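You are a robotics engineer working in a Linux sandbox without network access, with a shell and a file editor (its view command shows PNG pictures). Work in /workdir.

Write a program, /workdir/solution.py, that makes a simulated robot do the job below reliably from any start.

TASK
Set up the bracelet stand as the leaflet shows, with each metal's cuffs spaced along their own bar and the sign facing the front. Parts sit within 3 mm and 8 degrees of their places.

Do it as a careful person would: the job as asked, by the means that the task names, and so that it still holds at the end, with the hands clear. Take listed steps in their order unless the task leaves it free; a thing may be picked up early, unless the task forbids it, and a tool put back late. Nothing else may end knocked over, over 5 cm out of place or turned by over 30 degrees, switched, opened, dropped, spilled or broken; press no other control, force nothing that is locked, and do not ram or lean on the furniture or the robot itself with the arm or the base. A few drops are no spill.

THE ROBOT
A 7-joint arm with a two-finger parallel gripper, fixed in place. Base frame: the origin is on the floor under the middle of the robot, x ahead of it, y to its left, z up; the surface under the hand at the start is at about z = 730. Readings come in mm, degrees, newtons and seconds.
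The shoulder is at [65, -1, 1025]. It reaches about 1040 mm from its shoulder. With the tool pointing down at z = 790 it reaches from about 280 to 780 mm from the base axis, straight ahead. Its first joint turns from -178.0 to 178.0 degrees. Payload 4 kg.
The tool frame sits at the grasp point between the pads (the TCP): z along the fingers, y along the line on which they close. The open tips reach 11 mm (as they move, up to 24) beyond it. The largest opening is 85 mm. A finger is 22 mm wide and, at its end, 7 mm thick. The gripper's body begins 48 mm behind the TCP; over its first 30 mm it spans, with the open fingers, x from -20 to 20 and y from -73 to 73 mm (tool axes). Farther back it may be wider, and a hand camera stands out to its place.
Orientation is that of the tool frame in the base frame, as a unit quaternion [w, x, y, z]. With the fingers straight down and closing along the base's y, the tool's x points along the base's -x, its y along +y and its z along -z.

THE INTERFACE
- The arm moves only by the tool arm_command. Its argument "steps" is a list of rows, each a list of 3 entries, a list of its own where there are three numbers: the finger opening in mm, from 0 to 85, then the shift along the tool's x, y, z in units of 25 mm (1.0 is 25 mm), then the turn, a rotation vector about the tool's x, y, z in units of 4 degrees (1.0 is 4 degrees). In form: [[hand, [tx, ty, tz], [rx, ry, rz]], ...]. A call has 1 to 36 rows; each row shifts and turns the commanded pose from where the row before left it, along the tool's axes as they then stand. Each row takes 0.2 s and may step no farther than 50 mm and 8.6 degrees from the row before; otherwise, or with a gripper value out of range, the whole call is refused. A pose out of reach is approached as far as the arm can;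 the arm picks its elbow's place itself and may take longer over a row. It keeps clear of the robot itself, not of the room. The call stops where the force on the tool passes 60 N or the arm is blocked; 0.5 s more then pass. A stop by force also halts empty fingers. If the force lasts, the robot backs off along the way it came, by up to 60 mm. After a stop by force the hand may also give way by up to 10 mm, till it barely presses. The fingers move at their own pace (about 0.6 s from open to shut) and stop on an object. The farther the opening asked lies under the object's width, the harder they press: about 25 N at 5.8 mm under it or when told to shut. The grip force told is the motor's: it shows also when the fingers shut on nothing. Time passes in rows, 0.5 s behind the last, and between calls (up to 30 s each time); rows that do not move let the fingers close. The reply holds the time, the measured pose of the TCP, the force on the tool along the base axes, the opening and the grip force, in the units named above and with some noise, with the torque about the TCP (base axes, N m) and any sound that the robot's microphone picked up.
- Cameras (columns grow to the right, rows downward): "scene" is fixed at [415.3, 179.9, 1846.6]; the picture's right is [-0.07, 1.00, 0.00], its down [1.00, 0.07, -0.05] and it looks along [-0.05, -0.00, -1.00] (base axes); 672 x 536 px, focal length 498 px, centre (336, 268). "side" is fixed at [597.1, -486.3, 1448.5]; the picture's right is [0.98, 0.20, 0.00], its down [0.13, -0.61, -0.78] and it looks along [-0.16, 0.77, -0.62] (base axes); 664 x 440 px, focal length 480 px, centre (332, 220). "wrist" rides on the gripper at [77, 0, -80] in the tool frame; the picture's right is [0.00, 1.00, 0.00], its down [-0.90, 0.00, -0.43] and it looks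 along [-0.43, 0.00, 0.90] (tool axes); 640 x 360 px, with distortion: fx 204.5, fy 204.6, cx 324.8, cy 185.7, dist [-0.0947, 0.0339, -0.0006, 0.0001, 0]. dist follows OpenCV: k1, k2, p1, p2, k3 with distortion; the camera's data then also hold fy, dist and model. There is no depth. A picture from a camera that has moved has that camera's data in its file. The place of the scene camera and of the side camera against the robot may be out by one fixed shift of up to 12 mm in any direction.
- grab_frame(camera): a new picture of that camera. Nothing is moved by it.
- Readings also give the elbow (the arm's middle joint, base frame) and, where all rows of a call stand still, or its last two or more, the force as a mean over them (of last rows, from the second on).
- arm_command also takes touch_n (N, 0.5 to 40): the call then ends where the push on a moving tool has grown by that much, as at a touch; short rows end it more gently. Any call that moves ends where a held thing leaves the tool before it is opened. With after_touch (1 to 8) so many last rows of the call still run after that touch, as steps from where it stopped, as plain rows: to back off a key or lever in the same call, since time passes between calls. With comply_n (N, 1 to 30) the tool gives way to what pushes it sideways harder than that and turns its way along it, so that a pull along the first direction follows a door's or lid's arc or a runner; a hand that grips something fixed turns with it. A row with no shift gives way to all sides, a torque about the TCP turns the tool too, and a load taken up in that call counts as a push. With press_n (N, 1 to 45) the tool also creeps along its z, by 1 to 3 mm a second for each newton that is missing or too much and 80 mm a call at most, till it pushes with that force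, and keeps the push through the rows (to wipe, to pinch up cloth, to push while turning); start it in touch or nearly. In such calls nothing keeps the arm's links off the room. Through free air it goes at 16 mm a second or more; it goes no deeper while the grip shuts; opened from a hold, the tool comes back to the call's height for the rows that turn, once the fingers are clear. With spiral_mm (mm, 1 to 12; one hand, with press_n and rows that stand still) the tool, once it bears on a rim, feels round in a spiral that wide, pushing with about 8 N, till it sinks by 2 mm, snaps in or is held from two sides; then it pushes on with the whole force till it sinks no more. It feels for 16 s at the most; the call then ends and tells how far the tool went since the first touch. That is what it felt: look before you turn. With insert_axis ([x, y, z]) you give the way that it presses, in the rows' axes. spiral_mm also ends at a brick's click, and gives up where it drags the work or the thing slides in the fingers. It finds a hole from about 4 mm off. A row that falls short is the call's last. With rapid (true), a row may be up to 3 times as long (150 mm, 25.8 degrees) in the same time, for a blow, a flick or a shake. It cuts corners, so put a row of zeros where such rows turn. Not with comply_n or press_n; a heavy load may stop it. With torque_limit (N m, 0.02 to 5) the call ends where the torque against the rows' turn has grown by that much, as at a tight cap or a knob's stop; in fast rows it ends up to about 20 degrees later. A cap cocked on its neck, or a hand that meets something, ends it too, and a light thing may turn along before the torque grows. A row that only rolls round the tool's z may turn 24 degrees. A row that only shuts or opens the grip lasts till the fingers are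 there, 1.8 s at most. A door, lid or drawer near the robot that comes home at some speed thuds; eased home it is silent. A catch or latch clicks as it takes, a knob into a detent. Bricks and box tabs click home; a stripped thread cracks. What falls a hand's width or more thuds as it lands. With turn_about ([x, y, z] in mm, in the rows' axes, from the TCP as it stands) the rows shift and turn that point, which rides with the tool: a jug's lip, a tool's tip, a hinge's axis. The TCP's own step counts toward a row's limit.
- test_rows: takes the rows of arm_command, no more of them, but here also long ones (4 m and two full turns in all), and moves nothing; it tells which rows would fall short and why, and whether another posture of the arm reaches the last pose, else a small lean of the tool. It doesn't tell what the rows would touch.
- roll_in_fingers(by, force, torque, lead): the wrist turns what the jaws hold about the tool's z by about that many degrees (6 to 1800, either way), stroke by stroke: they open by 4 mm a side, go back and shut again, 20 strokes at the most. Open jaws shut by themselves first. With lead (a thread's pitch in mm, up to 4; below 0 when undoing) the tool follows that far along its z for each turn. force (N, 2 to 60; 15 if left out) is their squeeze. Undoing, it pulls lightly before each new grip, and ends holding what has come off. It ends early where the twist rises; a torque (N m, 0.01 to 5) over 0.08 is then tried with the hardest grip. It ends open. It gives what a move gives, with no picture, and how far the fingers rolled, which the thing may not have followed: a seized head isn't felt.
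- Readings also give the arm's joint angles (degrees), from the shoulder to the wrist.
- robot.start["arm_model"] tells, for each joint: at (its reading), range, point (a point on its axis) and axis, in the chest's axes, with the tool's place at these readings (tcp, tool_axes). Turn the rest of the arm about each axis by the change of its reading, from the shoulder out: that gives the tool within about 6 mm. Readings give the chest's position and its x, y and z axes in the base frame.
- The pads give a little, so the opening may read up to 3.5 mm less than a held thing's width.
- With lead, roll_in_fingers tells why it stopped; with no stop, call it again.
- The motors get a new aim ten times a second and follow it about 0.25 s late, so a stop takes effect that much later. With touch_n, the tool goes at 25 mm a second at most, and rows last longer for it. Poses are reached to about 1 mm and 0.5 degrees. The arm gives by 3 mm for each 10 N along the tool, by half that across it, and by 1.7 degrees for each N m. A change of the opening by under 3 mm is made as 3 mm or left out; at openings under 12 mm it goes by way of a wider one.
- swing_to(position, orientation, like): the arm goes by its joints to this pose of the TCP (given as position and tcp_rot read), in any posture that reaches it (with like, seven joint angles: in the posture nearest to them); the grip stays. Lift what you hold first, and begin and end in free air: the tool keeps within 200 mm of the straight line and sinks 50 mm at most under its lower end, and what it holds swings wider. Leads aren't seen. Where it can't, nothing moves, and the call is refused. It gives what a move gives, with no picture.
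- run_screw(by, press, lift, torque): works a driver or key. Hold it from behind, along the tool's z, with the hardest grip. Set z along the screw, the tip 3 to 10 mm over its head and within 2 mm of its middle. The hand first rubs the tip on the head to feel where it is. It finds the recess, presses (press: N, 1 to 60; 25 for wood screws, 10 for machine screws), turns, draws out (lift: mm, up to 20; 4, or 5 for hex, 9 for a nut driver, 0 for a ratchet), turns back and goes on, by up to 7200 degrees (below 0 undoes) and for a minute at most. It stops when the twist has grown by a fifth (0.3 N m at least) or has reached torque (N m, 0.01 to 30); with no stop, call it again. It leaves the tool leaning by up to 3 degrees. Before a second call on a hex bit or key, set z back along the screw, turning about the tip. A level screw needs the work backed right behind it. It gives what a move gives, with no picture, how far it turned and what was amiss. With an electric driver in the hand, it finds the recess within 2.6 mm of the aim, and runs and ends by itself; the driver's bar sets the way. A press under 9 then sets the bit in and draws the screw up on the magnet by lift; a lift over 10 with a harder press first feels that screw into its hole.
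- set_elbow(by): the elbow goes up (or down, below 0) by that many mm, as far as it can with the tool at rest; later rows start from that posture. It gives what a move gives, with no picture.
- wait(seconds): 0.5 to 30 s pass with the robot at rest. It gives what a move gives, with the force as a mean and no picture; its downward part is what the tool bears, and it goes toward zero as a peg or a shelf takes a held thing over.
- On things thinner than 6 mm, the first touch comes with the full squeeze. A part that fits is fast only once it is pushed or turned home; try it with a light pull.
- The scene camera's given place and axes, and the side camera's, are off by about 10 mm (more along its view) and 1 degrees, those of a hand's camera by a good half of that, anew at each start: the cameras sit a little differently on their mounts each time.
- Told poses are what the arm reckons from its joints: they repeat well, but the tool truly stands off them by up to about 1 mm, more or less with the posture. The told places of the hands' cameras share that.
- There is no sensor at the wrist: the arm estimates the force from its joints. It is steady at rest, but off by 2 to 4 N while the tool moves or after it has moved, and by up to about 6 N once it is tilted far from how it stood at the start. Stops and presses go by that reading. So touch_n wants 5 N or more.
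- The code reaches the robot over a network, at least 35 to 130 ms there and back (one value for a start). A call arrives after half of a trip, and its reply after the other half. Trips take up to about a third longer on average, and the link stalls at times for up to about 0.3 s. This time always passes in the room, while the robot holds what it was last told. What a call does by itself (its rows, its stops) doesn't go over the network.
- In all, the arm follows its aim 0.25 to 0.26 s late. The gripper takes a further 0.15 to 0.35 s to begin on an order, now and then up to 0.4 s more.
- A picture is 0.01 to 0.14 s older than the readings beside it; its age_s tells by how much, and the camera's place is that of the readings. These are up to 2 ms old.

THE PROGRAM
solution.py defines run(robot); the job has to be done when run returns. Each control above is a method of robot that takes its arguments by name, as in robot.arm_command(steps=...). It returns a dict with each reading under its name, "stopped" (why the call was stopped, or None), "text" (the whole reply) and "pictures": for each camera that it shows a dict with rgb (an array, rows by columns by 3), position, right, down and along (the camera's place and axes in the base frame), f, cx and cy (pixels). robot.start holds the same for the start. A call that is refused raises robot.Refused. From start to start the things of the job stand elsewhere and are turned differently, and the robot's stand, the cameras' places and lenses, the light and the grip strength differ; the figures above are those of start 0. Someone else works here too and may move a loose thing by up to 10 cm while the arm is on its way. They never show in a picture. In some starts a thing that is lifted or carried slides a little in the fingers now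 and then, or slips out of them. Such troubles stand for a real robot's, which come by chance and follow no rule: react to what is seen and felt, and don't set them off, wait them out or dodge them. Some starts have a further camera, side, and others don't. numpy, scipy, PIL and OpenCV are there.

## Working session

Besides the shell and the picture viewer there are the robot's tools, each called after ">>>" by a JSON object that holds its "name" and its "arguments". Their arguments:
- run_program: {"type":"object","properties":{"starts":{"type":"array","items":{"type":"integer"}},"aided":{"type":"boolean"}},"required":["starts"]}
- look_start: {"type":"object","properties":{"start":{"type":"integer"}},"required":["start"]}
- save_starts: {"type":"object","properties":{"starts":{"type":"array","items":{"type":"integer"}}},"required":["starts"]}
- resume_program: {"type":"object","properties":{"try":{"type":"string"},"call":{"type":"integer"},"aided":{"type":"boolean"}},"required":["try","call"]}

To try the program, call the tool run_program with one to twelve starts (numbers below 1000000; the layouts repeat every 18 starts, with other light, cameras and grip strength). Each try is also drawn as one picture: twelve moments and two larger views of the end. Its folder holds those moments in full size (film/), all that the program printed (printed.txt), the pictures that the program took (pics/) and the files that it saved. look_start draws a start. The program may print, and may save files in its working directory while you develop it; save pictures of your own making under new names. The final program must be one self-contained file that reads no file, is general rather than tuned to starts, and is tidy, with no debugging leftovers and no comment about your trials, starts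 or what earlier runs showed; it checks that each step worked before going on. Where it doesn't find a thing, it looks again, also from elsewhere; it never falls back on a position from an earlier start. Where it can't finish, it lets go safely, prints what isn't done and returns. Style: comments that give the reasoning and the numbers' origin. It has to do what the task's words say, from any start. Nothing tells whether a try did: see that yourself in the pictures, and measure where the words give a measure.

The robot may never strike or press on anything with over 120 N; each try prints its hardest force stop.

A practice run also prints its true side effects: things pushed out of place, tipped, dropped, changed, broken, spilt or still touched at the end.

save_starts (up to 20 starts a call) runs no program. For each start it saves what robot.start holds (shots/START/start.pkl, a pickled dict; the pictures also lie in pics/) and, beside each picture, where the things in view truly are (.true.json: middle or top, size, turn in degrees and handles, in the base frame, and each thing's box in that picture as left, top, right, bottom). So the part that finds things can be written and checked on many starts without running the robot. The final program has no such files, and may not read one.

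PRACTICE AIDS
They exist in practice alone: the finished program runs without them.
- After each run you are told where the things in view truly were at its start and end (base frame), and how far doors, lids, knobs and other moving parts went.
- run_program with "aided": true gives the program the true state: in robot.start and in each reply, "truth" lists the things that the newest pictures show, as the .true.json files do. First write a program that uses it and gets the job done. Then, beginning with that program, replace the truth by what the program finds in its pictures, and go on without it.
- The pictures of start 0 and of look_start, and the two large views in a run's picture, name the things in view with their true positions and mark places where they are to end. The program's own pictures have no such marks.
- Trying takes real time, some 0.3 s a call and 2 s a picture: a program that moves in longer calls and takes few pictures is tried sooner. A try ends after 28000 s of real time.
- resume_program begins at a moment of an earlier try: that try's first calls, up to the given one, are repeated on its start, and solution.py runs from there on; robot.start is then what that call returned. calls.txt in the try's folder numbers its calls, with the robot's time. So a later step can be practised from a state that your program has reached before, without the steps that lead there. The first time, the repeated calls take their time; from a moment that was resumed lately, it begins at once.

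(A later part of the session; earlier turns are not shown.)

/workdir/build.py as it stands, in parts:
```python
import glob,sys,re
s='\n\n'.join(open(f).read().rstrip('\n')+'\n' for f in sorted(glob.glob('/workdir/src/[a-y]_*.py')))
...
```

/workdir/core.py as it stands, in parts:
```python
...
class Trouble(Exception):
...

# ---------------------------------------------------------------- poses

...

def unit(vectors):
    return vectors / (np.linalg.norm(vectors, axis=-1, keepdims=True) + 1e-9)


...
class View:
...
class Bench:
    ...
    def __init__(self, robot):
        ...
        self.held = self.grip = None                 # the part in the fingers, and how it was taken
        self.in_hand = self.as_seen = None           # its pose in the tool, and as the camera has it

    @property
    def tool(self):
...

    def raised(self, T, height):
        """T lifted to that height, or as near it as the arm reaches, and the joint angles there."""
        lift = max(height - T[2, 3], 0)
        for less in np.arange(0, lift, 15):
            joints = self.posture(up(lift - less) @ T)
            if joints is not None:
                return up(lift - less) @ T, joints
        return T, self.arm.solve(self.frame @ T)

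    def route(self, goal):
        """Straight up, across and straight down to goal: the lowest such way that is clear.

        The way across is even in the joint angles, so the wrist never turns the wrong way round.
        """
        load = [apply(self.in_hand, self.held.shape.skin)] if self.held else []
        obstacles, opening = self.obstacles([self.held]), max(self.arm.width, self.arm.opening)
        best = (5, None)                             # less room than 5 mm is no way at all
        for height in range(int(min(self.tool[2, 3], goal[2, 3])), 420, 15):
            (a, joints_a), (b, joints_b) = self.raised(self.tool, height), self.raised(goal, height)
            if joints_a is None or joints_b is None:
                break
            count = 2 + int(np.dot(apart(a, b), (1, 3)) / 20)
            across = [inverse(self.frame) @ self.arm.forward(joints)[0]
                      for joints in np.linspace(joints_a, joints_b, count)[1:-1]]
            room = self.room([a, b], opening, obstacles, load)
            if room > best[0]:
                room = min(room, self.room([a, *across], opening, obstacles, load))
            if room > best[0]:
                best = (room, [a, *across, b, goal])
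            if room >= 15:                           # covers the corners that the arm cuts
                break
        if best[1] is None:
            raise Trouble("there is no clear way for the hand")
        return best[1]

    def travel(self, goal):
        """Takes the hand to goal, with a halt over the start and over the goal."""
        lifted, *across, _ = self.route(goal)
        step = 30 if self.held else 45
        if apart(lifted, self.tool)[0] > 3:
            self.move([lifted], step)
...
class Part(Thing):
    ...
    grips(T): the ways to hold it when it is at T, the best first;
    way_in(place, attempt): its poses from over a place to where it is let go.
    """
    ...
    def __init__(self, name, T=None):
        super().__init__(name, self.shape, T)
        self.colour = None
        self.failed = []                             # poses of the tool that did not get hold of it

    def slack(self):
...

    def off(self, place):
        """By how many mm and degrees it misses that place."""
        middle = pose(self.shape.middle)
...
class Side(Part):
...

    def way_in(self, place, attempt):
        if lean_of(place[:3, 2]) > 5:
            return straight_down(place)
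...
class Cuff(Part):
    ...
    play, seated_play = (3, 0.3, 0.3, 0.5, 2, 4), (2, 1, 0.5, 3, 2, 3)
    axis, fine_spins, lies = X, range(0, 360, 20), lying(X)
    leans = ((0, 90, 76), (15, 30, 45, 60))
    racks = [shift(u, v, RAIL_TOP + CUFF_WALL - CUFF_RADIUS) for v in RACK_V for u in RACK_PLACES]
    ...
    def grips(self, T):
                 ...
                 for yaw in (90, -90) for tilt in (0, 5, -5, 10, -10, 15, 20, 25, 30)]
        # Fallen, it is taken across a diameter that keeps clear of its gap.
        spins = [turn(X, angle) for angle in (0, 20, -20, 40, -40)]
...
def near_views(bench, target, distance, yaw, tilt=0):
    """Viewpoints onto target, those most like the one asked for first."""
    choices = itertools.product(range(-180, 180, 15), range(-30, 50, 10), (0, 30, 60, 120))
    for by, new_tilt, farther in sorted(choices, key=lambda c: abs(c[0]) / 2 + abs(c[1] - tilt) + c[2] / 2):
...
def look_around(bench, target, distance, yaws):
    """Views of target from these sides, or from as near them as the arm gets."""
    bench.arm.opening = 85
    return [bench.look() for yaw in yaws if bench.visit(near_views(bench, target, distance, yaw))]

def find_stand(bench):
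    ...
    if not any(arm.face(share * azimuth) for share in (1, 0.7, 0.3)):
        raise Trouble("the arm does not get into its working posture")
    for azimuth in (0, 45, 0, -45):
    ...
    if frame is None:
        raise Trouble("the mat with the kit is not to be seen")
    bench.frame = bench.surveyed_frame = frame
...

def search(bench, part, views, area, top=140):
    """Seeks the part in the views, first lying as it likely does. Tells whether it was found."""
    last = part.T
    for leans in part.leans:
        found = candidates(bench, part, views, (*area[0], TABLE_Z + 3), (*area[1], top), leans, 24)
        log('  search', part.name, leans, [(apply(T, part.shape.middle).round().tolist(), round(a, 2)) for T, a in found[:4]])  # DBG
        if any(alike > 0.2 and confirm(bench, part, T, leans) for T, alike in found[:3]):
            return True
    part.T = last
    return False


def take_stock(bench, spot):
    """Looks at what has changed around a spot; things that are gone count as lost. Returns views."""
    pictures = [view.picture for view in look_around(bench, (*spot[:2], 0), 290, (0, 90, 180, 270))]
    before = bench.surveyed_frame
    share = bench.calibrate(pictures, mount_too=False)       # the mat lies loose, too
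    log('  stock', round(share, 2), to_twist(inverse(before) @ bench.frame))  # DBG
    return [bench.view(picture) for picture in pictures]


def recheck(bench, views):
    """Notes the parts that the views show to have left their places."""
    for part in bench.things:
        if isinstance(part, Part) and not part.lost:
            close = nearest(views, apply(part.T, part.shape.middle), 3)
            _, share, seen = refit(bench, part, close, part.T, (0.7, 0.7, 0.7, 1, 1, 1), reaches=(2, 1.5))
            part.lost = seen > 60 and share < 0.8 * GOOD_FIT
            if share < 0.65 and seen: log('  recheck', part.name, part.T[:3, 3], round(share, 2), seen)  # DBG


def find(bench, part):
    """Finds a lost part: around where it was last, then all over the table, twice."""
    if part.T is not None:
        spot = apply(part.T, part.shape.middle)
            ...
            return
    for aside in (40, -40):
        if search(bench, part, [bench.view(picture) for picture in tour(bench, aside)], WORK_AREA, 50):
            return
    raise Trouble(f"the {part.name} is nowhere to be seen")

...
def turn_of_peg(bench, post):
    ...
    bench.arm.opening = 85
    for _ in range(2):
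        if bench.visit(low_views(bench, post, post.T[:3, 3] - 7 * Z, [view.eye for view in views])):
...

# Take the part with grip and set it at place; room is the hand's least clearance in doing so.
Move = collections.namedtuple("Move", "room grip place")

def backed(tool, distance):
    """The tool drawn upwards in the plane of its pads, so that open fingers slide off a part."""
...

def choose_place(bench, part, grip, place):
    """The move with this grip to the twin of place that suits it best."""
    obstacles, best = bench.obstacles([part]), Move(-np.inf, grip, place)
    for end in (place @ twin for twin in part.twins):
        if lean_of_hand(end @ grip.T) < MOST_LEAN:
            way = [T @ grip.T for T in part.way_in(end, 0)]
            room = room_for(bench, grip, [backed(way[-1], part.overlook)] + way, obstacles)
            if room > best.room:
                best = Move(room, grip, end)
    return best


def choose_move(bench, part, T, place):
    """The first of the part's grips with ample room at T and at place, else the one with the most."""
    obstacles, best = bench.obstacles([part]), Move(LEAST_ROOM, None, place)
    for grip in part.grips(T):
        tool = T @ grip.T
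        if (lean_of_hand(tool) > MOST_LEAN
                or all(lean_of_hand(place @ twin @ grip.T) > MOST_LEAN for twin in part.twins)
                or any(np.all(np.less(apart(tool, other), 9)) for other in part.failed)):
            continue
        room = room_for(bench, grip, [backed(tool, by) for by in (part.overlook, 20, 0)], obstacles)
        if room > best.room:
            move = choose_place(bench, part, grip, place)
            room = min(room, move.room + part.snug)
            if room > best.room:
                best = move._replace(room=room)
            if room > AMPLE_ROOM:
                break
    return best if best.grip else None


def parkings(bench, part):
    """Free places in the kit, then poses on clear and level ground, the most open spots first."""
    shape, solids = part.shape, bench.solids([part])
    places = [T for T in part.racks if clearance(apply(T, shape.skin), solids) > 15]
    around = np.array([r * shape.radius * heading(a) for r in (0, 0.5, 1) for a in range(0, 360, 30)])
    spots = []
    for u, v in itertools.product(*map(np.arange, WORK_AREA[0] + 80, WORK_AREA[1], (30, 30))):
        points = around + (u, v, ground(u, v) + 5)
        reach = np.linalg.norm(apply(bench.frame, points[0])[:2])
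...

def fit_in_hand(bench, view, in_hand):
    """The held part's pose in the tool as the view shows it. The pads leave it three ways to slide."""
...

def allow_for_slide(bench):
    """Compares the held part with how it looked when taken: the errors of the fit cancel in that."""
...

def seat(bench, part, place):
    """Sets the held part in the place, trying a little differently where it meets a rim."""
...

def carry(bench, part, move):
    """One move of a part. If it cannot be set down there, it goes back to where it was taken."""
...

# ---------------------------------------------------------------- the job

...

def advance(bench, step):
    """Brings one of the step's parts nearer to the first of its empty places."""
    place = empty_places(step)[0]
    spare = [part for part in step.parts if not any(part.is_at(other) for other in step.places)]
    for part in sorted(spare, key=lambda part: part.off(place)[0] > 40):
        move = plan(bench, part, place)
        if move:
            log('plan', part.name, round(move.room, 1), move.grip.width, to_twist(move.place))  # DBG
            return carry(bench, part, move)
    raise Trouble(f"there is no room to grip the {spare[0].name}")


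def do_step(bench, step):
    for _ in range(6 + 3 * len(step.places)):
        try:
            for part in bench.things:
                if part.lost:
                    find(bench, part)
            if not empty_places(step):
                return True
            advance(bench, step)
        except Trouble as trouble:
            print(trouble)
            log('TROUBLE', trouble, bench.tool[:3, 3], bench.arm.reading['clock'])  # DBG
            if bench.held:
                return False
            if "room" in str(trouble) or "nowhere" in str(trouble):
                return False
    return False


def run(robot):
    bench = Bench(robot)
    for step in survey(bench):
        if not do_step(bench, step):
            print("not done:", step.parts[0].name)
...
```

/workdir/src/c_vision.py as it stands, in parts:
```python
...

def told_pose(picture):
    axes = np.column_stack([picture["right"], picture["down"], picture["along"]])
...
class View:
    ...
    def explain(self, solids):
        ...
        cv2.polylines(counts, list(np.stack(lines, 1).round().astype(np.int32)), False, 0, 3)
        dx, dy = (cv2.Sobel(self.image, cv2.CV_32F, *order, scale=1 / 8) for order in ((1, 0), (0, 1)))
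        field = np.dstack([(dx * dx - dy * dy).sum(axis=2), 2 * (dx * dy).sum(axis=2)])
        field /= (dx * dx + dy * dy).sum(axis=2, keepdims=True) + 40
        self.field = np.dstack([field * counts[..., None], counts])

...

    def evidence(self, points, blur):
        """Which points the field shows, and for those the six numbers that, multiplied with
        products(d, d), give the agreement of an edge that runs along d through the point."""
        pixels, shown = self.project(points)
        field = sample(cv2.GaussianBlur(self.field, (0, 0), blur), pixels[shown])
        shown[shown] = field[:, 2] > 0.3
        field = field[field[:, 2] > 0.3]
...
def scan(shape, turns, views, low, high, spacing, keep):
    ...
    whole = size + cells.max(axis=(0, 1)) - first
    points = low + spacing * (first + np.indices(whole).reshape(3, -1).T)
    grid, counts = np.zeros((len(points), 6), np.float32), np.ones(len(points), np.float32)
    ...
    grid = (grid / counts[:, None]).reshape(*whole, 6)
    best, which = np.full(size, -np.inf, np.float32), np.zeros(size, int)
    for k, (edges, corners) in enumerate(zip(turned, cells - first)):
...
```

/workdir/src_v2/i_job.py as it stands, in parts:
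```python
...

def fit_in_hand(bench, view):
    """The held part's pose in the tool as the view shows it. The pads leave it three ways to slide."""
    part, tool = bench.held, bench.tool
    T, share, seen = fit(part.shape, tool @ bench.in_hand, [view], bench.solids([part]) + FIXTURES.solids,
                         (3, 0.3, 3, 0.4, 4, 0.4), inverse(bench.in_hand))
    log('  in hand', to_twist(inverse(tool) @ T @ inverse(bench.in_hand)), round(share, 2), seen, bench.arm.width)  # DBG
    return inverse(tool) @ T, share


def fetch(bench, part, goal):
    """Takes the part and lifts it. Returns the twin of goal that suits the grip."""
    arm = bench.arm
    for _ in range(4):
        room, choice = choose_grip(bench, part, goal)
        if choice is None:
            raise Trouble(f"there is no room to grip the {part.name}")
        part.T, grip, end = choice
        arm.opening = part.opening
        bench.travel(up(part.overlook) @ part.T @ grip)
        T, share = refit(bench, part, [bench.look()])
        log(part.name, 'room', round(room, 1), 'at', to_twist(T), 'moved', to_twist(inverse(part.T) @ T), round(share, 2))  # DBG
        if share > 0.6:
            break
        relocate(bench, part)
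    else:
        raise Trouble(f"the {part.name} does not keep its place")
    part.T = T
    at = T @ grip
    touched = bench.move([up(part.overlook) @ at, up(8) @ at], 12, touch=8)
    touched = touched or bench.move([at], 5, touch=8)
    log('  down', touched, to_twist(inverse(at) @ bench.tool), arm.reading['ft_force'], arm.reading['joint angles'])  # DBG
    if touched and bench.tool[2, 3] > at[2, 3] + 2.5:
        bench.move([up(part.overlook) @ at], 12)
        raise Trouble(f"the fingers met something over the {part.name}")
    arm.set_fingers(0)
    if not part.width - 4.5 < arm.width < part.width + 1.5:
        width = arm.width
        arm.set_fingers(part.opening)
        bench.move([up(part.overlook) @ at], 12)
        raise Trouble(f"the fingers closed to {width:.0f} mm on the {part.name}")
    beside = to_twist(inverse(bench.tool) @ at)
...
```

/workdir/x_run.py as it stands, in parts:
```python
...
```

View /workdir/v/pic.png

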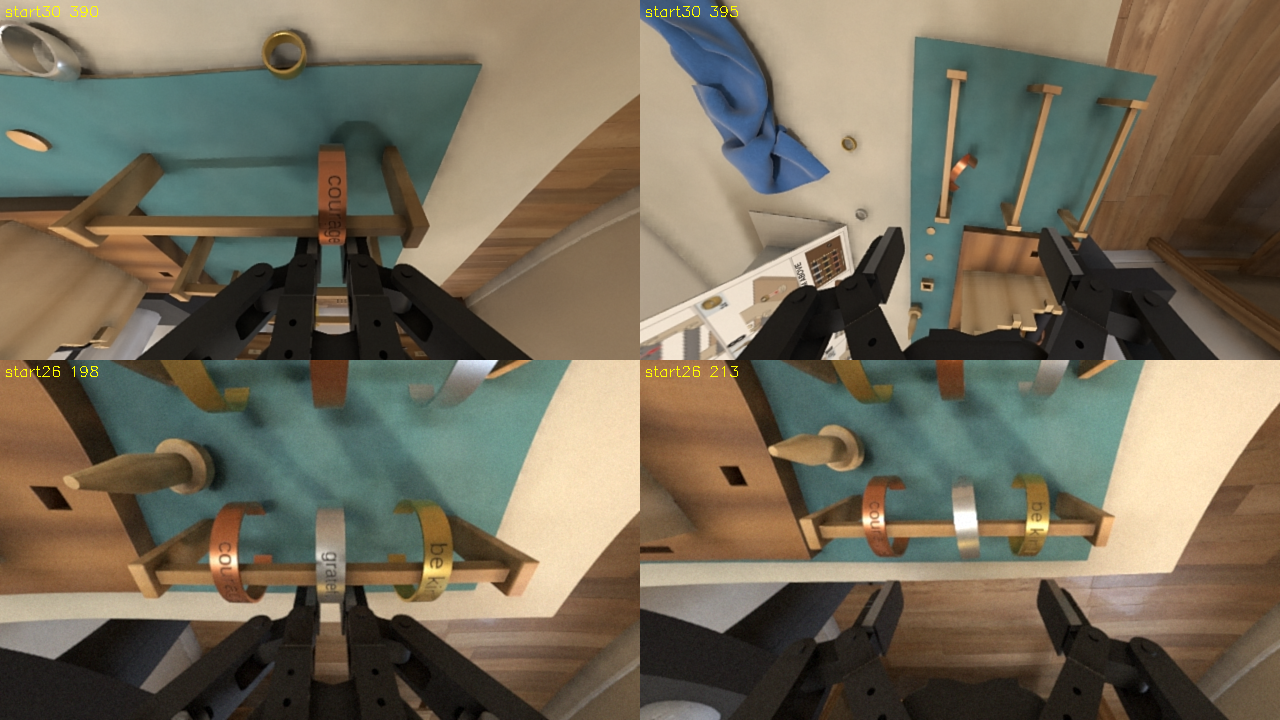

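```bash
cd /workdir && grep -h "slid" runs/014_*/log.txt; grep -h "TROUBLE\|stock" runs/014_start19/log.txt | cut -c1-150; cat > /tmp/q.py <<'EOF'
import sys; sys.path.insert(0,'/workdir')
from off import *
b,lg,at=restore('014_start23')
ks=[k for k in range(30,42) if lg[k][0]=='grab_frame']; views=[at(k) for k in ks]
r=Ring('r',shift(194,135,-14)); b.things.append(r)
print(ks,tint(b,r,views),[lean_of(unit(v.eye-r.T[:3,3])) for v in views])
b,lg,at=restore('014_start19')
ks=[k for k in range(73,85) if lg[k][0]=='grab_frame']; views=[at(k) for k in ks]
part=b.things[1]; G=part.T; part.lost=True; b.things[0].T=shift(100,0,0)
others=b.solids()+FIXTURES.solids[2:]
for v in views: v.explain(others)
print(ks,likeness(SIDE,G,views,others),refit(b,part,views,G,part.play)[1:])
m=apply(G,SIDE.middle); print(m)
cs=scan(SIDE,orientations(X,(90,),7.7,part.spins),views,m-60,m+60,5,5)
print([(to_twist(T).round().tolist(),round(likeness(SIDE,T,views,others),2)) for T in cs])
cv2.imwrite('v/pic.png',np.vstack([np.hstack([overlay(v,[(SIDE,G)],others,sc=1),cv2.cvtColor(np.uint8(np.clip(np.hypot(v.field[...,0],v.field[...,1])*200+v.field[...,2]*50,0,255)),cv2.COLOR_GRAY2BGR)]) for v in views[:2]]))
EOF
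OMP_NUM_THREADS=1 python3 /tmp/q.py
```

```text
[299]   slid [ 1.61  0.07 -0.16  0.11  2.76  0.03]
[311]   slid [ 1.89  0.03 -0.46  0.07 -4.39 -0.01]
[323]   slid [ 1.97 -0.5  -0.29 -0.23  3.67 -0.1 ]
[152]   slid [-1.49  0.04 -0.08 -0.01  3.34  0.08]
[187]   slid [-0.99  0.06 -0.01 -0.03  2.52 -0.17]
[272]   slid [ 0.24  0.1   1.25  0.03 -0.75  0.04]
[328]   slid [ 0.93  0.1   1.19  0.05 -0.57  0.03]
[74] TROUBLE the side slipped out of the fingers [-377.27   81.76  145.07] 189.2
[84]   stock 0.91 [-0.39 -0.16  0.1  -0.03 -0.06 -0.02]
[212] TROUBLE the side is nowhere to be seen [-28.65 209.85 162.2 ] 747.3
[31, 36, 41] None [np.float64(16.400105103649587), np.float64(15.736019201482685), np.float64(16.892386114904472)]
[73, 76, 78, 81, 84] 0.5635148265655596 (np.float64(0.8234797297297297), 1184)
[-377.     70.     53.75]
[([-377.0, 70.0, -4.0, 0.0, 0.0, 0.0], np.float64(0.56)), ([-317.0, 158.0, 5.0, 96.0, 0.0, 0.0], np.float64(0.13)), ([-326.0, -33.0, 65.0, 4.0, 132.0, 119.0], np.float64(0.03)), ([-317.0, 173.0, 5.0, 96.0, 0.0, 0.0], np.float64(0.13)), ([-317.0, 138.0, 5.0, 96.0, 0.0, 0.0], np.float64(0.12))]
```

View /workdir/v/pic.png

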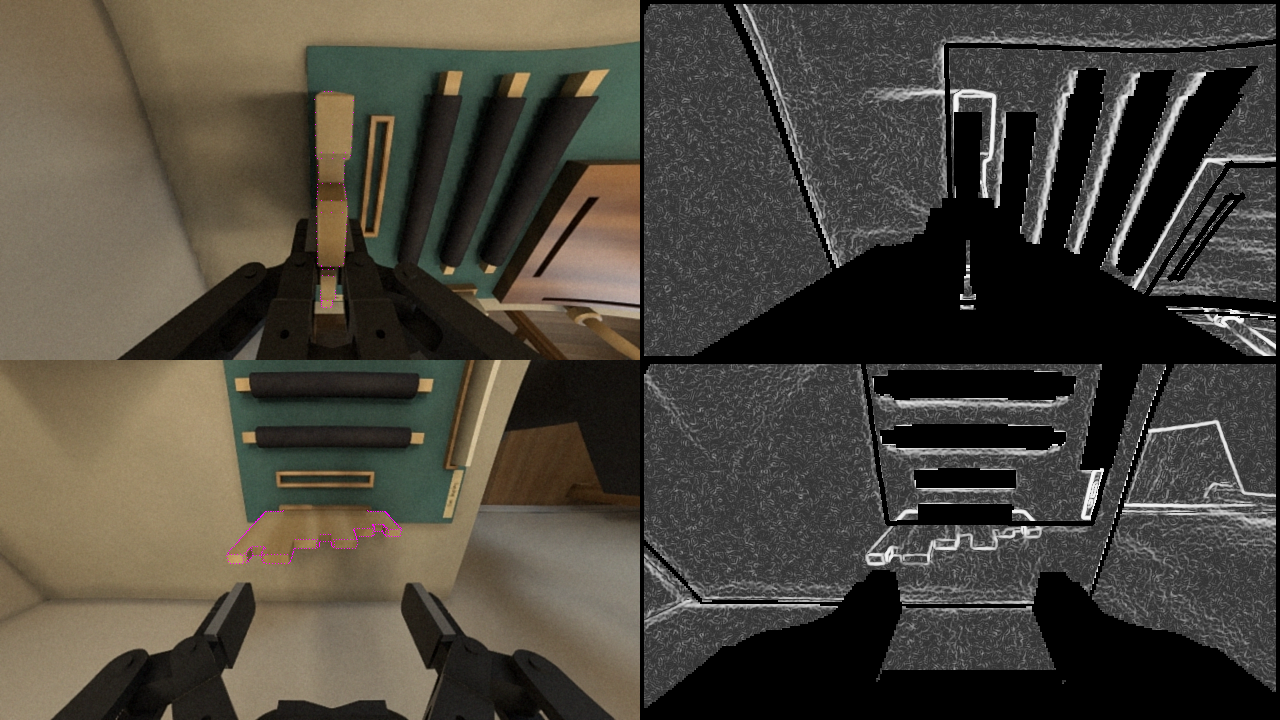

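```bash
cd /workdir && python3 - <<'EOF'
p='/workdir/src/c_vision.py'; s=open(p).read()
a=s.index("        dx, dy = (cv2.Sobel(self.image"); b=s.index("        self.field = np.dstack([field")
s=s[:a]+'''        fine, coarse = ([cv2.Sobel(image, cv2.CV_32F, *order, scale=1 / 8) for order in ((1, 0), (0, 1))]
                        for image in (self.image, cv2.GaussianBlur(self.image, (0, 0), 2.5)))
        energy, soft = (np.square(slopes).sum(axis=(0, 3)) for slopes in (fine, coarse))
        sharp = np.clip(1.6 * (1 - np.sqrt(soft / (energy + 1e-3))), 0, 1)   # shadows have soft edges
        dx, dy = fine
        field = np.dstack([(dx * dx - dy * dy).sum(axis=2), 2 * (dx * dy).sum(axis=2)])
        field *= (sharp / (energy + 40))[..., None]
'''+s[b:]
# evidence in chunks, from a field blurred once
s=s.replace('''    def evidence(self, points, blur):
        """Which points the field shows, and for those the six numbers that, multiplied with
        products(d, d), give the agreement of an edge that runs along d through the point."""
        pixels, shown = self.project(points)
        field = sample(cv2.GaussianBlur(self.field, (0, 0), blur), pixels[shown])
''','''    def evidence(self, points, field):
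        """Which points the field shows, and for those the six numbers that, multiplied with
        products(d, d), give the agreement of an edge that runs along d through the point."""
        pixels, shown = self.project(points)
        field = sample(field, pixels[shown])
''')
a=s.index("    points = low + spacing * (first + np.indices"); b=s.index("    best, which = np.full")
s=s[:a]+'''    fields = [cv2.GaussianBlur(view.field, (0, 0), spacing / BLUR) for view in views]
    grid = np.zeros((*whole, 6), np.float32)
    for layer in range(whole[2]):
        points = low + spacing * (first + np.indices((*whole[:2], 1)).reshape(3, -1).T + layer * Z)
        forms, counts = np.zeros((len(points), 6)), np.ones((len(points), 1))
        for view, field in zip(views, fields if points[0, 2] > TABLE_Z - spacing else ()):
            shown, form = view.evidence(points, field)
            forms[shown] += form
            counts[shown] += 1
        grid[:, :, layer] = (forms / counts).reshape(*whole[:2], 6)
'''+s[b:]
s=s.replace("def told_pose","BLUR = 3\n\n\ndef told_pose",1)
open(p,'w').write(s)
EOF
python3 build.py dbg.py x_run.py
for s in 0 1 4 13 16; do echo $s $(grep -h "dropped\|slipped" runs/013_start$s/log.txt | cut -d']' -f2 | cut -c9-); done
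python3 - <<'EOF'
import pickle
for s in (0,1,4,13,10,16):
    l=pickle.load(open(f'/workdir/runs/013_start{s}/log.pkl','rb')); print(s,[k for k,x in enumerate(l) if x[0]=='grab_frame'][-6:])
EOF
```

```text
0 side [-46. 63. 50. side [-246. 67. 59.
1 side [92. 4. 45. side [-302. 72. 63. bar [-143. 51. 57.
4 side [-266. 81. 62. side [-212. 65. 60.
13 side [44. 37. 50. side [-255. 71. 63. bar [-83. 14. 80.
16 aluminium cuff [299. -37. 158. aluminium cuff [130. 95. 168. aluminium cuff [ 85. 83. 173. brass cuff [ 22. 31. 174. brass cuff [113. 41. 173. brass cuff [335. 131. 150. copper cuff [257. -54. 141. copper cuff [222. 82. 175. post [ 134. -114. 49. ring [221. 184. 58. ring [ 77. 78. 165. sign [-139. -77. 88.
0 [49, 51, 53, 55, 57, 59]
1 [61, 63, 65, 67, 69, 71]
4 [50, 52, 54, 56, 58, 60]
13 [56, 59, 61, 63, 65, 67]
10 [232, 234, 236, 238, 241, 243]
16 [229, 231, 233, 235, 237, 239]
```

```bash
cd /workdir && python3 - <<'EOF'
def sub(p,*pairs):
    p='/workdir/src/'+p; s=open(p).read()
    for a,b in pairs:
        if isinstance(a,tuple):
            i=s.index(a[0]); j=s.index(a[1],i) if a[1] else len(s); s=s[:i]+b+s[j:]
        else:
            assert a in s,(p,a); s=s.replace(a,b)
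    open(p,'w').write(s)
open('/workdir/ed.py','w').write(__import__('inspect').getsource(sub) if False else '''def sub(p,*pairs):
    p='/workdir/src/'+p; s=open(p).read()
    for a,b in pairs:
        if isinstance(a,tuple):
            i=s.index(a[0]); j=s.index(a[1],i) if a[1] else len(s); s=s[:i]+b+s[j:]
        else:
            assert a in s,(p,a); s=s.replace(a,b)
    open(p,'w').write(s)
''')
sub('a_geometry.py',('''# ---------------------------------------------------------------- poses''','''class Stuck(Exception):
    """The job cannot go on."""


# ---------------------------------------------------------------- poses'''),
('''def unit(vectors)''','''def along_path(path, spacing):
    """Poses all along a path, at most about spacing mm apart."""
    return [between(a, b, share) for a, b in zip(path, path[1:])
            for share in np.linspace(0, 1, 2 + int(apart(a, b)[0] / spacing))[1:]]


def unit(vectors)'''))
sub('e_bench.py',
("        self.in_hand = self.as_seen = None           # its pose in the tool, and as the camera has it\n",
 "        self.in_hand = self.as_seen = None           # its pose in the tool, and as the camera has it\n        self.load = None                             # points in the tool that it may take up\n"),
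(("    def raised(self","    def travel("),'''    def raised(self, T, height):
        """T lifted to that height, or as near it as the arm reaches, and the joint angles there.

        Far out, the arm gets higher with the fingers pointing outwards.
        """
        lift, origin = max(height - T[2, 3], 0), pose(T[:3, 3])
        outwards = unit(np.cross(T[:3, 3] - inverse(self.frame)[:3, 3], Z))
        for less, tilt in itertools.product(np.arange(0, lift, 15), (0, 8, 16, 24)):
            if tilt < (lift - less) / 2:
                lifted = up(lift - less) @ origin @ turn(outwards, tilt) @ inverse(origin) @ T
                joints = self.posture(lifted)
                if joints is not None:
                    return lifted, joints
        return T, self.arm.solve(self.frame @ T)

    def route(self, goal):
        """Up, across and down to goal: the lowest such way that is clear, or None.

        The way across is even in the joint angles, so the wrist never turns the wrong way round.
        """
        load = [self.load] if self.held else []
        obstacles, opening = self.obstacles([self.held]), max(self.arm.width, self.arm.opening)
        best = (5, None)                             # less room than 5 mm is no way at all
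        for height in range(int(min(self.tool[2, 3], goal[2, 3])), 420, 15):
            (a, joints_a), (b, joints_b) = self.raised(self.tool, height), self.raised(goal, height)
            if joints_a is None or joints_b is None:
                break
            count = 2 + int(np.dot(apart(a, b), (1, 3)) / 20)
            across = [inverse(self.frame) @ self.arm.forward(joints)[0]
                      for joints in np.linspace(joints_a, joints_b, count)[1:-1]]
            room = self.room([a, b], opening, obstacles, load)
            if room > best[0]:
                room = min(room, self.room([a, *across], opening, obstacles, load))
            if room > best[0]:
                best = (room, [a, *across, b, goal])
            if room >= 15:                           # covers the corners that the arm cuts
                break
        return best[1]

'''),
(("    def travel(",None),'''    def travel(self, goal, route=None):
        """Takes the hand to goal, with a halt over the start and over the goal."""
        route = route or self.route(goal)
        if route is None:
            raise Trouble("there is no clear way for the hand")
        lifted, *across, _ = route
        step = 30 if self.held else 45
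        if apart(lifted, self.tool)[0] > 3:
            self.move([lifted], step)
        self.move(across, step)
        if apart(goal, self.tool)[0] > 3:
            self.move([goal], step)
        self.arm.raise_elbow()

    def visit(self, viewpoints):
        """Travels to the first of the viewpoints that is in reach and clear; tells if there was one."""
        obstacles, self.arm.opening = self.obstacles(), 85
        clear = (T for T in viewpoints if self.posture(T) is not None
                 and self.room([up(height) @ T for height in (0, 40, 80)], 85, obstacles) > 15)
        for T in itertools.islice(clear, 6):
            route = self.route(T)
            if route:
                self.travel(T, route)
                return True
        return False
'''))
sub('f_parts.py',
("    way_in(place, attempt): its poses","    ways_out(): lists of its poses that may lift it clear;\n    way_in(place, attempt): its poses"),
("        self.colour = None\n","        self.colour = None\n        self.taken_from = None\n"),
("    def off(self, place):\n        \"\"\"By how","    def ways_out(self, T):\n        return [[up(self.overlook) @ T]]\n\n    def off(self, place):\n        \"\"\"By how"),
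("ways_out(): lists of its poses that may lift it clear","ways_out(T): paths that may lift it clear"),
("    axis, fine_spins, lies = X, range(0, 360, 20), lying(X)\n","    axis, fine_spins, lies = X, range(0, 360, 20), [np.eye(4)] + lying(X)\n"),
(("        # Fallen, it is taken across","    def way_in(self, place, attempt):\n        # The gap"),'''        # Rolled, it is taken edge to edge wherever the hand gets at its wall.
        for tilt, at, yaw in itertools.product((0, 20, -20, 40, -40, 60, -60, 80, -80),
                                               (0, 25, -25, 50, -50, 75, -75, 100, -100), (90, -90)):
            grips.append(pinch(turn(X, at) @ up(CUFF_RADIUS - 1) @ turn(X, tilt) @ turn(Z, yaw),
                               (0, 0, -7), 0, CUFF_WIDTH))
        # Flat or on its back, it is taken across a diameter that keeps clear of its gap.
        spins = [turn(X, angle) for angle in (0, 20, -20, 40, -40)]
        spins += [spin for spin in levelled(T, X) if spin[1, 1] > 0.7]
        for spin in spins:
            grips += flat_pinches([spin @ face @ half for face in lying(X) for half in HALF_TURN],
                                  2 * CUFF_RADIUS, CUFF_WIDTH)
        return grips

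    def ways_out(self, T):
        # Rolled on a rail or bar, it is first lifted till that is at its centre, then drawn off.
        return super().ways_out(T) + [[up(lift) @ T, up(lift) @ T @ up(38), up(self.overlook) @ T @ up(38)]
                                      for lift in (23, 15)]

'''))
sub('g_survey.py',
("range(-30, 50, 10)","range(-40, 50, 10)"),
('''    bench.arm.opening = 85
    return [bench.look() for yaw in yaws if bench.visit(near_views(bench, target, distance, yaw))]''',
'''    return [bench.look() for yaw in yaws if bench.visit(near_views(bench, target, distance, yaw, -15))]'''),
("    bench.arm.opening = 85\n    for _ in range(2)","    for _ in range(2)"),
('raise Trouble("the arm does not get','raise Stuck("the arm does not get'),
('raise Trouble("the mat with','raise Stuck("the mat with'),
('raise Trouble(f"the {part.name} is nowhere','raise Stuck(f"the {part.name} is nowhere'),
(("def search(","def recheck("),'''def search(bench, part, views, area, top=140):
    """Seeks the part in the views, first as it likely lies. Tells whether it was found."""
    last, doubtful = part.T, []
    for leans in part.leans:
        found = candidates(bench, part, views, (*area[0], TABLE_Z + 3), (*area[1], top), leans, 24)
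        log('  search', part.name, leans, [(*apply(T, part.shape.middle).round().tolist(), round(float(a), 2)) for T, a in found[:4]])  # DBG
        if any(alike > 0.38 and confirm(bench, part, T, leans) for T, alike in found[:2]):
            return True
        doubtful += [(alike, T, leans) for k, (T, alike) in enumerate(found) if k > 1 or alike <= 0.38]
    doubtful.sort(key=lambda result: -result[0])
    if any(alike > 0.15 and confirm(bench, part, T, leans) for alike, T, leans in doubtful[:4]):
        return True
    part.T = last
    return False


def take_stock(bench, spot):
    """Looks around a spot after a trouble, and finds the mat anew: it lies loose. Returns the views."""
    pictures = [view.picture for view in look_around(bench, (*spot[:2], 0), 300, (0, 90, 180, 270))]
    before = bench.surveyed_frame
    share = bench.calibrate(pictures, mount_too=False)
    if share < 0.6:
        bench.surveyed_frame = find_mat(pictures)
        if bench.surveyed_frame is None or bench.calibrate(pictures, mount_too=False) < 0.6:
            bench.frame = bench.surveyed_frame = before
            raise Stuck("the mat is not where it was")
    log('  stock', round(share, 2), to_twist(inverse(before) @ bench.frame))  # DBG
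    for thing in bench.things:
        if thing.T is not None and not over(MAT, *thing.T[:2, 3]):
            thing.T = inverse(bench.frame) @ before @ thing.T
    return [bench.view(picture) for picture in pictures]


'''),
(("def find(bench","    for aside in (40"),'''def is_back(bench, part, views):
    """Whether a part that slipped has dropped back to where it was taken from."""
    if part.taken_from is None:
        return False
    T, share, seen = refit(bench, part, views, part.taken_from, part.play)
    return share > 0.7 and seen > 100 and confirm(bench, part, T, [lean_of(T[:3, :3] @ part.axis)])


def find(bench, part):
    """Finds a lost part: around where it was last, then all over the table, twice."""
    if part.T is not None:
        spot = apply(part.T, part.shape.middle)
        views = take_stock(bench, spot)
        reach = 150 + part.shape.radius / 2
        found = is_back(bench, part, views) or search(
            bench, part, views, np.clip([spot[:2] - reach, spot[:2] + reach], *WORK_AREA))
        recheck(bench, views)
        if found:
            return
'''),
("> 0.35\n        shown","> 0.3\n        shown"))
sub('h_plan.py',
(("# Take the part with grip","def backed"),'''# Take the part with grip, lift it along way_out and set it at place, with so much room for the hand.
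Move = collections.namedtuple("Move", "room grip way_out place")


'''),
(("def choose_place","def parkings"),'''def choose_place(bench, part, grip, place):
    """The room that this grip has at place, and the twin of place where it has the most."""
    obstacles, best = bench.obstacles([part]), (-np.inf, place)
    for end in (place @ twin for twin in part.twins):
        if lean_of_hand(end @ grip.T) < MOST_LEAN:
            way = [T @ grip.T for T in part.way_in(end, 0)]
            room = room_for(bench, grip, [backed(way[-1], part.overlook)] + way, obstacles)
            if room > best[0]:
                best = (room, end)
    return best


def choose_way_out(bench, part, T):
    """The first of the part's ways out on which it catches on nothing, or None."""
    obstacles, points = bench.obstacles([part]), part.shape.edges[:, :3]
    allowed = min(clearance(apply(T, points), obstacles), 0) - 1
    for way in part.ways_out(T):
        if all(clearance(apply(on, points), obstacles) > allowed for on in along_path([T] + way, 3)):
            return way
    return None


def choose_move(bench, part, T, place):
    """The first of the part's grips with ample room at T and at place, else the one with the most."""
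    obstacles, way_out = bench.obstacles([part]), choose_way_out(bench, part, T)
    best = Move(LEAST_ROOM, None, None, None)
    for grip in part.grips(T) if way_out else ():
        tool = T @ grip.T
        if (lean_of_hand(tool) > MOST_LEAN
                or all(lean_of_hand(place @ twin @ grip.T) > MOST_LEAN for twin in part.twins)
                or any(np.all(np.less(apart(tool, other), 9)) for other in part.failed)):
            continue
        way = [on @ grip.T for on in way_out[::-1]] + [backed(tool, by) for by in (part.overlook, 20, 0)]
        room = room_for(bench, grip, way, obstacles)
        if room > best.room:
            room_there, end = choose_place(bench, part, grip, place)
            room = min(room, room_there + part.snug)
            if room > best.room:
                best = Move(room, grip, way_out, end)
            if room > AMPLE_ROOM:
                break
    return best if best.grip else None


'''))
sub('i_job.py',
(("def fit_in_hand","def seat("),'''def fit_in_hand(bench, view):
    """The held part's pose in the tool as the view shows it, and how well it fits.

    Between the pads it can slide down, and swing if it is held beside its middle.
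    """
    part, tool = bench.held, bench.tool
    at_pads = tool @ turn(Y, np.degrees(np.arctan2(-tool[2, 0], -tool[2, 2])))       # z points down
    lever = apply(inverse(at_pads) @ tool @ bench.in_hand, part.shape.middle)[0]
    T, share, seen = refit(bench, part, [view], tool @ bench.in_hand,
                           (0.4, 0.3, 3, 0.3, 3 if abs(lever) > 8 else 0.4, 0.3),
                           axes=inverse(tool @ bench.in_hand) @ at_pads)
    log('  in hand', to_twist(inverse(tool) @ T @ inverse(bench.in_hand)), round(share, 2), seen, bench.arm.width)  # DBG
    return inverse(tool) @ T, share


def follow_slide(bench):
    """Compares the held part with how it looked when taken: the errors of the fit cancel in that."""
    (now, share), (then, share_then) = fit_in_hand(bench, bench.look()), bench.as_seen
    skin = bench.held.shape.skin
    if share < 0.5 * share_then:
        bench.load = np.vstack([apply(turn(Y, swing), bench.load) for swing in range(-90, 91, 30)])
        raise Trouble(f"the {bench.held.name} has shifted in the fingers")
    if np.linalg.norm(apply(now, skin) - apply(then, skin), axis=1).max() > 2:
        log('  slid', to_twist(now @ inverse(then)))  # DBG
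        bench.in_hand, bench.as_seen = now @ inverse(then) @ bench.in_hand, (now, share_then)


def let_go(bench):
    """Opens the fingers and draws them off."""
    part, tool = bench.held, bench.tool
    bench.arm.set_fingers(bench.grip.opening)
    part.T, bench.held = tool @ bench.in_hand, None
    bench.move([backed(tool, part.overlook)], 15)


def put_back(bench):
    """Frees the hand after a trouble: lowers the part the way it came, as far as it goes."""
    part, way = bench.held, bench.way_out[::-1]
    if min(apart(bench.tool, T)[0] for T in along_path(way, 3)) > 8:
        bench.travel(way[0])
    bench.move([T for T in way if T[2, 3] < bench.tool[2, 3] + 1] or way[-1:], 10, touch=8)
    let_go(bench)
    part.lost, part.failed = True, part.failed + [way[-1]]


def fetch(bench, part, move):
    """Takes the part and lifts it clear."""
    arm, grip = bench.arm, move.grip
    arm.opening = grip.opening
    bench.travel(backed(part.T @ grip.T, part.overlook))
    T, share, _ = refit(bench, part, [bench.look()], part.T, part.slack())
    log(part.name, 'at', to_twist(T), 'moved', to_twist(inverse(part.T) @ T), round(share, 2))  # DBG
    if share < GOOD_FIT:
        part.lost = True
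        raise Trouble(f"the {part.name} is not where it was")
    way_out = [on @ inverse(part.T) @ T @ grip.T for on in [part.T] + move.way_out]
    part.T, part.taken_from, at = T, T, way_out[0]
    above = backed(at, part.overlook)
    touched = bench.move([above, backed(at, 8)], 12, touch=8) or bench.move([at], 5, touch=8)
    log('  down', touched, to_twist(inverse(at) @ bench.tool), arm.reading['ft_force'], arm.reading['joint angles'])  # DBG
    if touched and bench.tool[2, 3] > at[2, 3] + 2.5:
        bench.move([above], 12)
        part.lost, part.failed = True, part.failed + [at]
        raise Trouble(f"the fingers met something at the {part.name}")
    arm.set_fingers(0)
    # The pads centre the part between them; otherwise it stays where it was.
    beside = to_twist(inverse(bench.tool) @ at)
    bench.held, bench.grip, bench.way_out = part, grip, way_out
    bench.in_hand = shift(beside[0], 0, beside[2]) @ inverse(grip.T)
    bench.load = apply(bench.in_hand, part.shape.skin)
    bench.as_seen = fit_in_hand(bench, bench.view(bench.picture()))
    if not bench.fingers_hold(grip) or bench.as_seen[1] < 0.6 * GOOD_FIT:
        width = arm.width
        let_go(bench)
        part.lost = True
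        raise Trouble(f"the fingers, at {width:.0f} mm, do not hold the {part.name} as they should")
    if bench.move(way_out[1:], 12, touch=7):         # more would lift the mat's end
        raise Trouble(f"the {part.name} catches on something")
    follow_slide(bench)


'''),
("allow_for_slide","follow_slide"),
(("def carry(","# ---------------------------------------------------------------- the job"),'''def carry(bench, part, place):
    """Makes the part's next move towards place. Tells whether there is one."""
    if isinstance(part, Post) and lean_of(part.T[:3, 2]) < 15:
        turn_of_peg(bench, part)
    move = plan(bench, part, place)
    if move:
        log('plan', part.name, round(move.room, 1), move.grip.width, len(move.way_out), to_twist(move.place))  # DBG
        fetch(bench, part, move)
        seat(bench, part, move.place)
        inspect(bench, part, move.place, [bench.look()])
    return bool(move)


'''),
(("def advance(",None),'''def advance(bench, step):
    """Brings one of the step's parts nearer to the first of its empty places."""
    place = empty_places(step)[0]
    spare = [part for part in step.parts if not any(part.is_at(other) for other in step.places)]
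    spare.sort(key=lambda part: part.taken_from is None)     # a part that is begun comes first
    if not any(carry(bench, part, place) for part in spare):
        raise Stuck(f"there is no room to grip the {spare[0].name}")


def do_step(bench, step):
    for _ in range(8 + 3 * len(step.places)):
        try:
            if bench.held:
                put_back(bench)
            for part in bench.things:
                if part.lost:
                    find(bench, part)
            if not empty_places(step):
                return
            advance(bench, step)
        except Trouble as trouble:
            print(trouble)
            log('TROUBLE', trouble, bench.tool[:3, 3], bench.arm.reading['clock'])  # DBG
    raise Stuck("too many troubles")


def run(robot):
    bench = Bench(robot)
    try:
        for step in survey(bench):
            do_step(bench, step)
        print("done")
    except Stuck as stuck:
        print("STUCK", stuck)
'''))
sub('e_bench.py',("        self.load = None                             # points in the tool that it may take up\n",
"        self.load = self.way_out = None              # points that it takes up; the tool's first path\n"))
EOF
python3 build.py dbg.py x_run.py && cat > t13.py <<'EOF'
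from off import *
import core
def case(run,ks,idx,G,fix=None):
    b,lg,at=restore(run)
    if fix: fix(b)
    pics=[lg[k][2]['pictures']['wrist'] for k in ks if lg[k][0]=='grab_frame']; at([k for k in ks if lg[k][0]=='grab_frame'][0])
    part=b.things[idx]; part.lost=True
    b.calibrate(pics,mount_too=False); views=[b.view(p) for p in pics]
    return b,part,views,G
def f19(b): b.things[0].T=shift(100,0,0)
for blur in (4,3,2):
    core.BLUR=blur
    b,part,views,G=case('014_start19',range(74,85),1,shift(-377,70,-4.5),f19)
    m=apply(G,part.shape.middle); t=time.time()
    for leans in ((90,),(0,180)):
        f=candidates(b,part,views,(-530,-150,-24),(-170,270,100),leans,12)
        print(blur,leans,[(*apply(T,part.shape.middle).round().tolist(),round(float(a),2)) for T,a in f[:3]],round(time.time()-t),flush=True)
EOF
export OMP_NUM_THREADS=1; (timeout 570 python3 t13.py > /tmp/a 2>&1 & timeout 570 python3 t12.py 0 5 6 9 11 12 14 17 > /tmp/b 2>&1; wait); cat /tmp/a /tmp/b
```

```text
4 (90,) [] 130
4 (0, 180) [(-205.0, 55.0, -24.0, 0.19), (-205.0, 20.0, -24.0, 0.17), (-234.0, 12.0, 17.0, 0.05)] 135
3 (90,) [] 138
3 (0, 180) [(-205.0, 55.0, -24.0, 0.19), (-205.0, 20.0, -24.0, 0.17), (-210.0, -15.0, -24.0, 0.1)] 143
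2 (90,) [] 142
2 (0, 180) [(-205.0, 55.0, -24.0, 0.19), (-207.0, -43.0, -21.0, 0.15), (-234.0, 12.0, 17.0, 0.05)] 147
0 *0.42 [64,183,-12]0.07 (6s) | *0.54 *0.34 [-314,-89,16]0.29 (12s)
5 *0.52 [191,140,-13]0.15 (6s) | *0.61 [-317,-91,13]0.27 *0.24 (13s)
6 *0.58 [428,169,-20]0.12 (6s) | *0.61 [429,168,-8]0.40 [223,372,-23]0.26 (12s)
9 *0.39 [518,92,-14]0.09 (6s) | *0.41 *0.39 [-340,-113,-13]0.30 (13s)
11 *0.34 [-57,169,-15]0.12 (6s) | *0.55 *0.45 [-341,-113,-15]0.29 (13s)
12 *0.45 [584,-145,-36]0.05 (6s) | *0.38 [-321,-89,15]0.30 *0.22 (12s)
14 *0.42 [-84,159,-13]0.13 (6s) | *0.61 *0.32 [-335,-106,-4]0.30 (13s)
17 *0.49 [-91,177,-13]0.12 (6s) | *0.58 *0.32 [-342,-113,-13]0.23 (13s)
```

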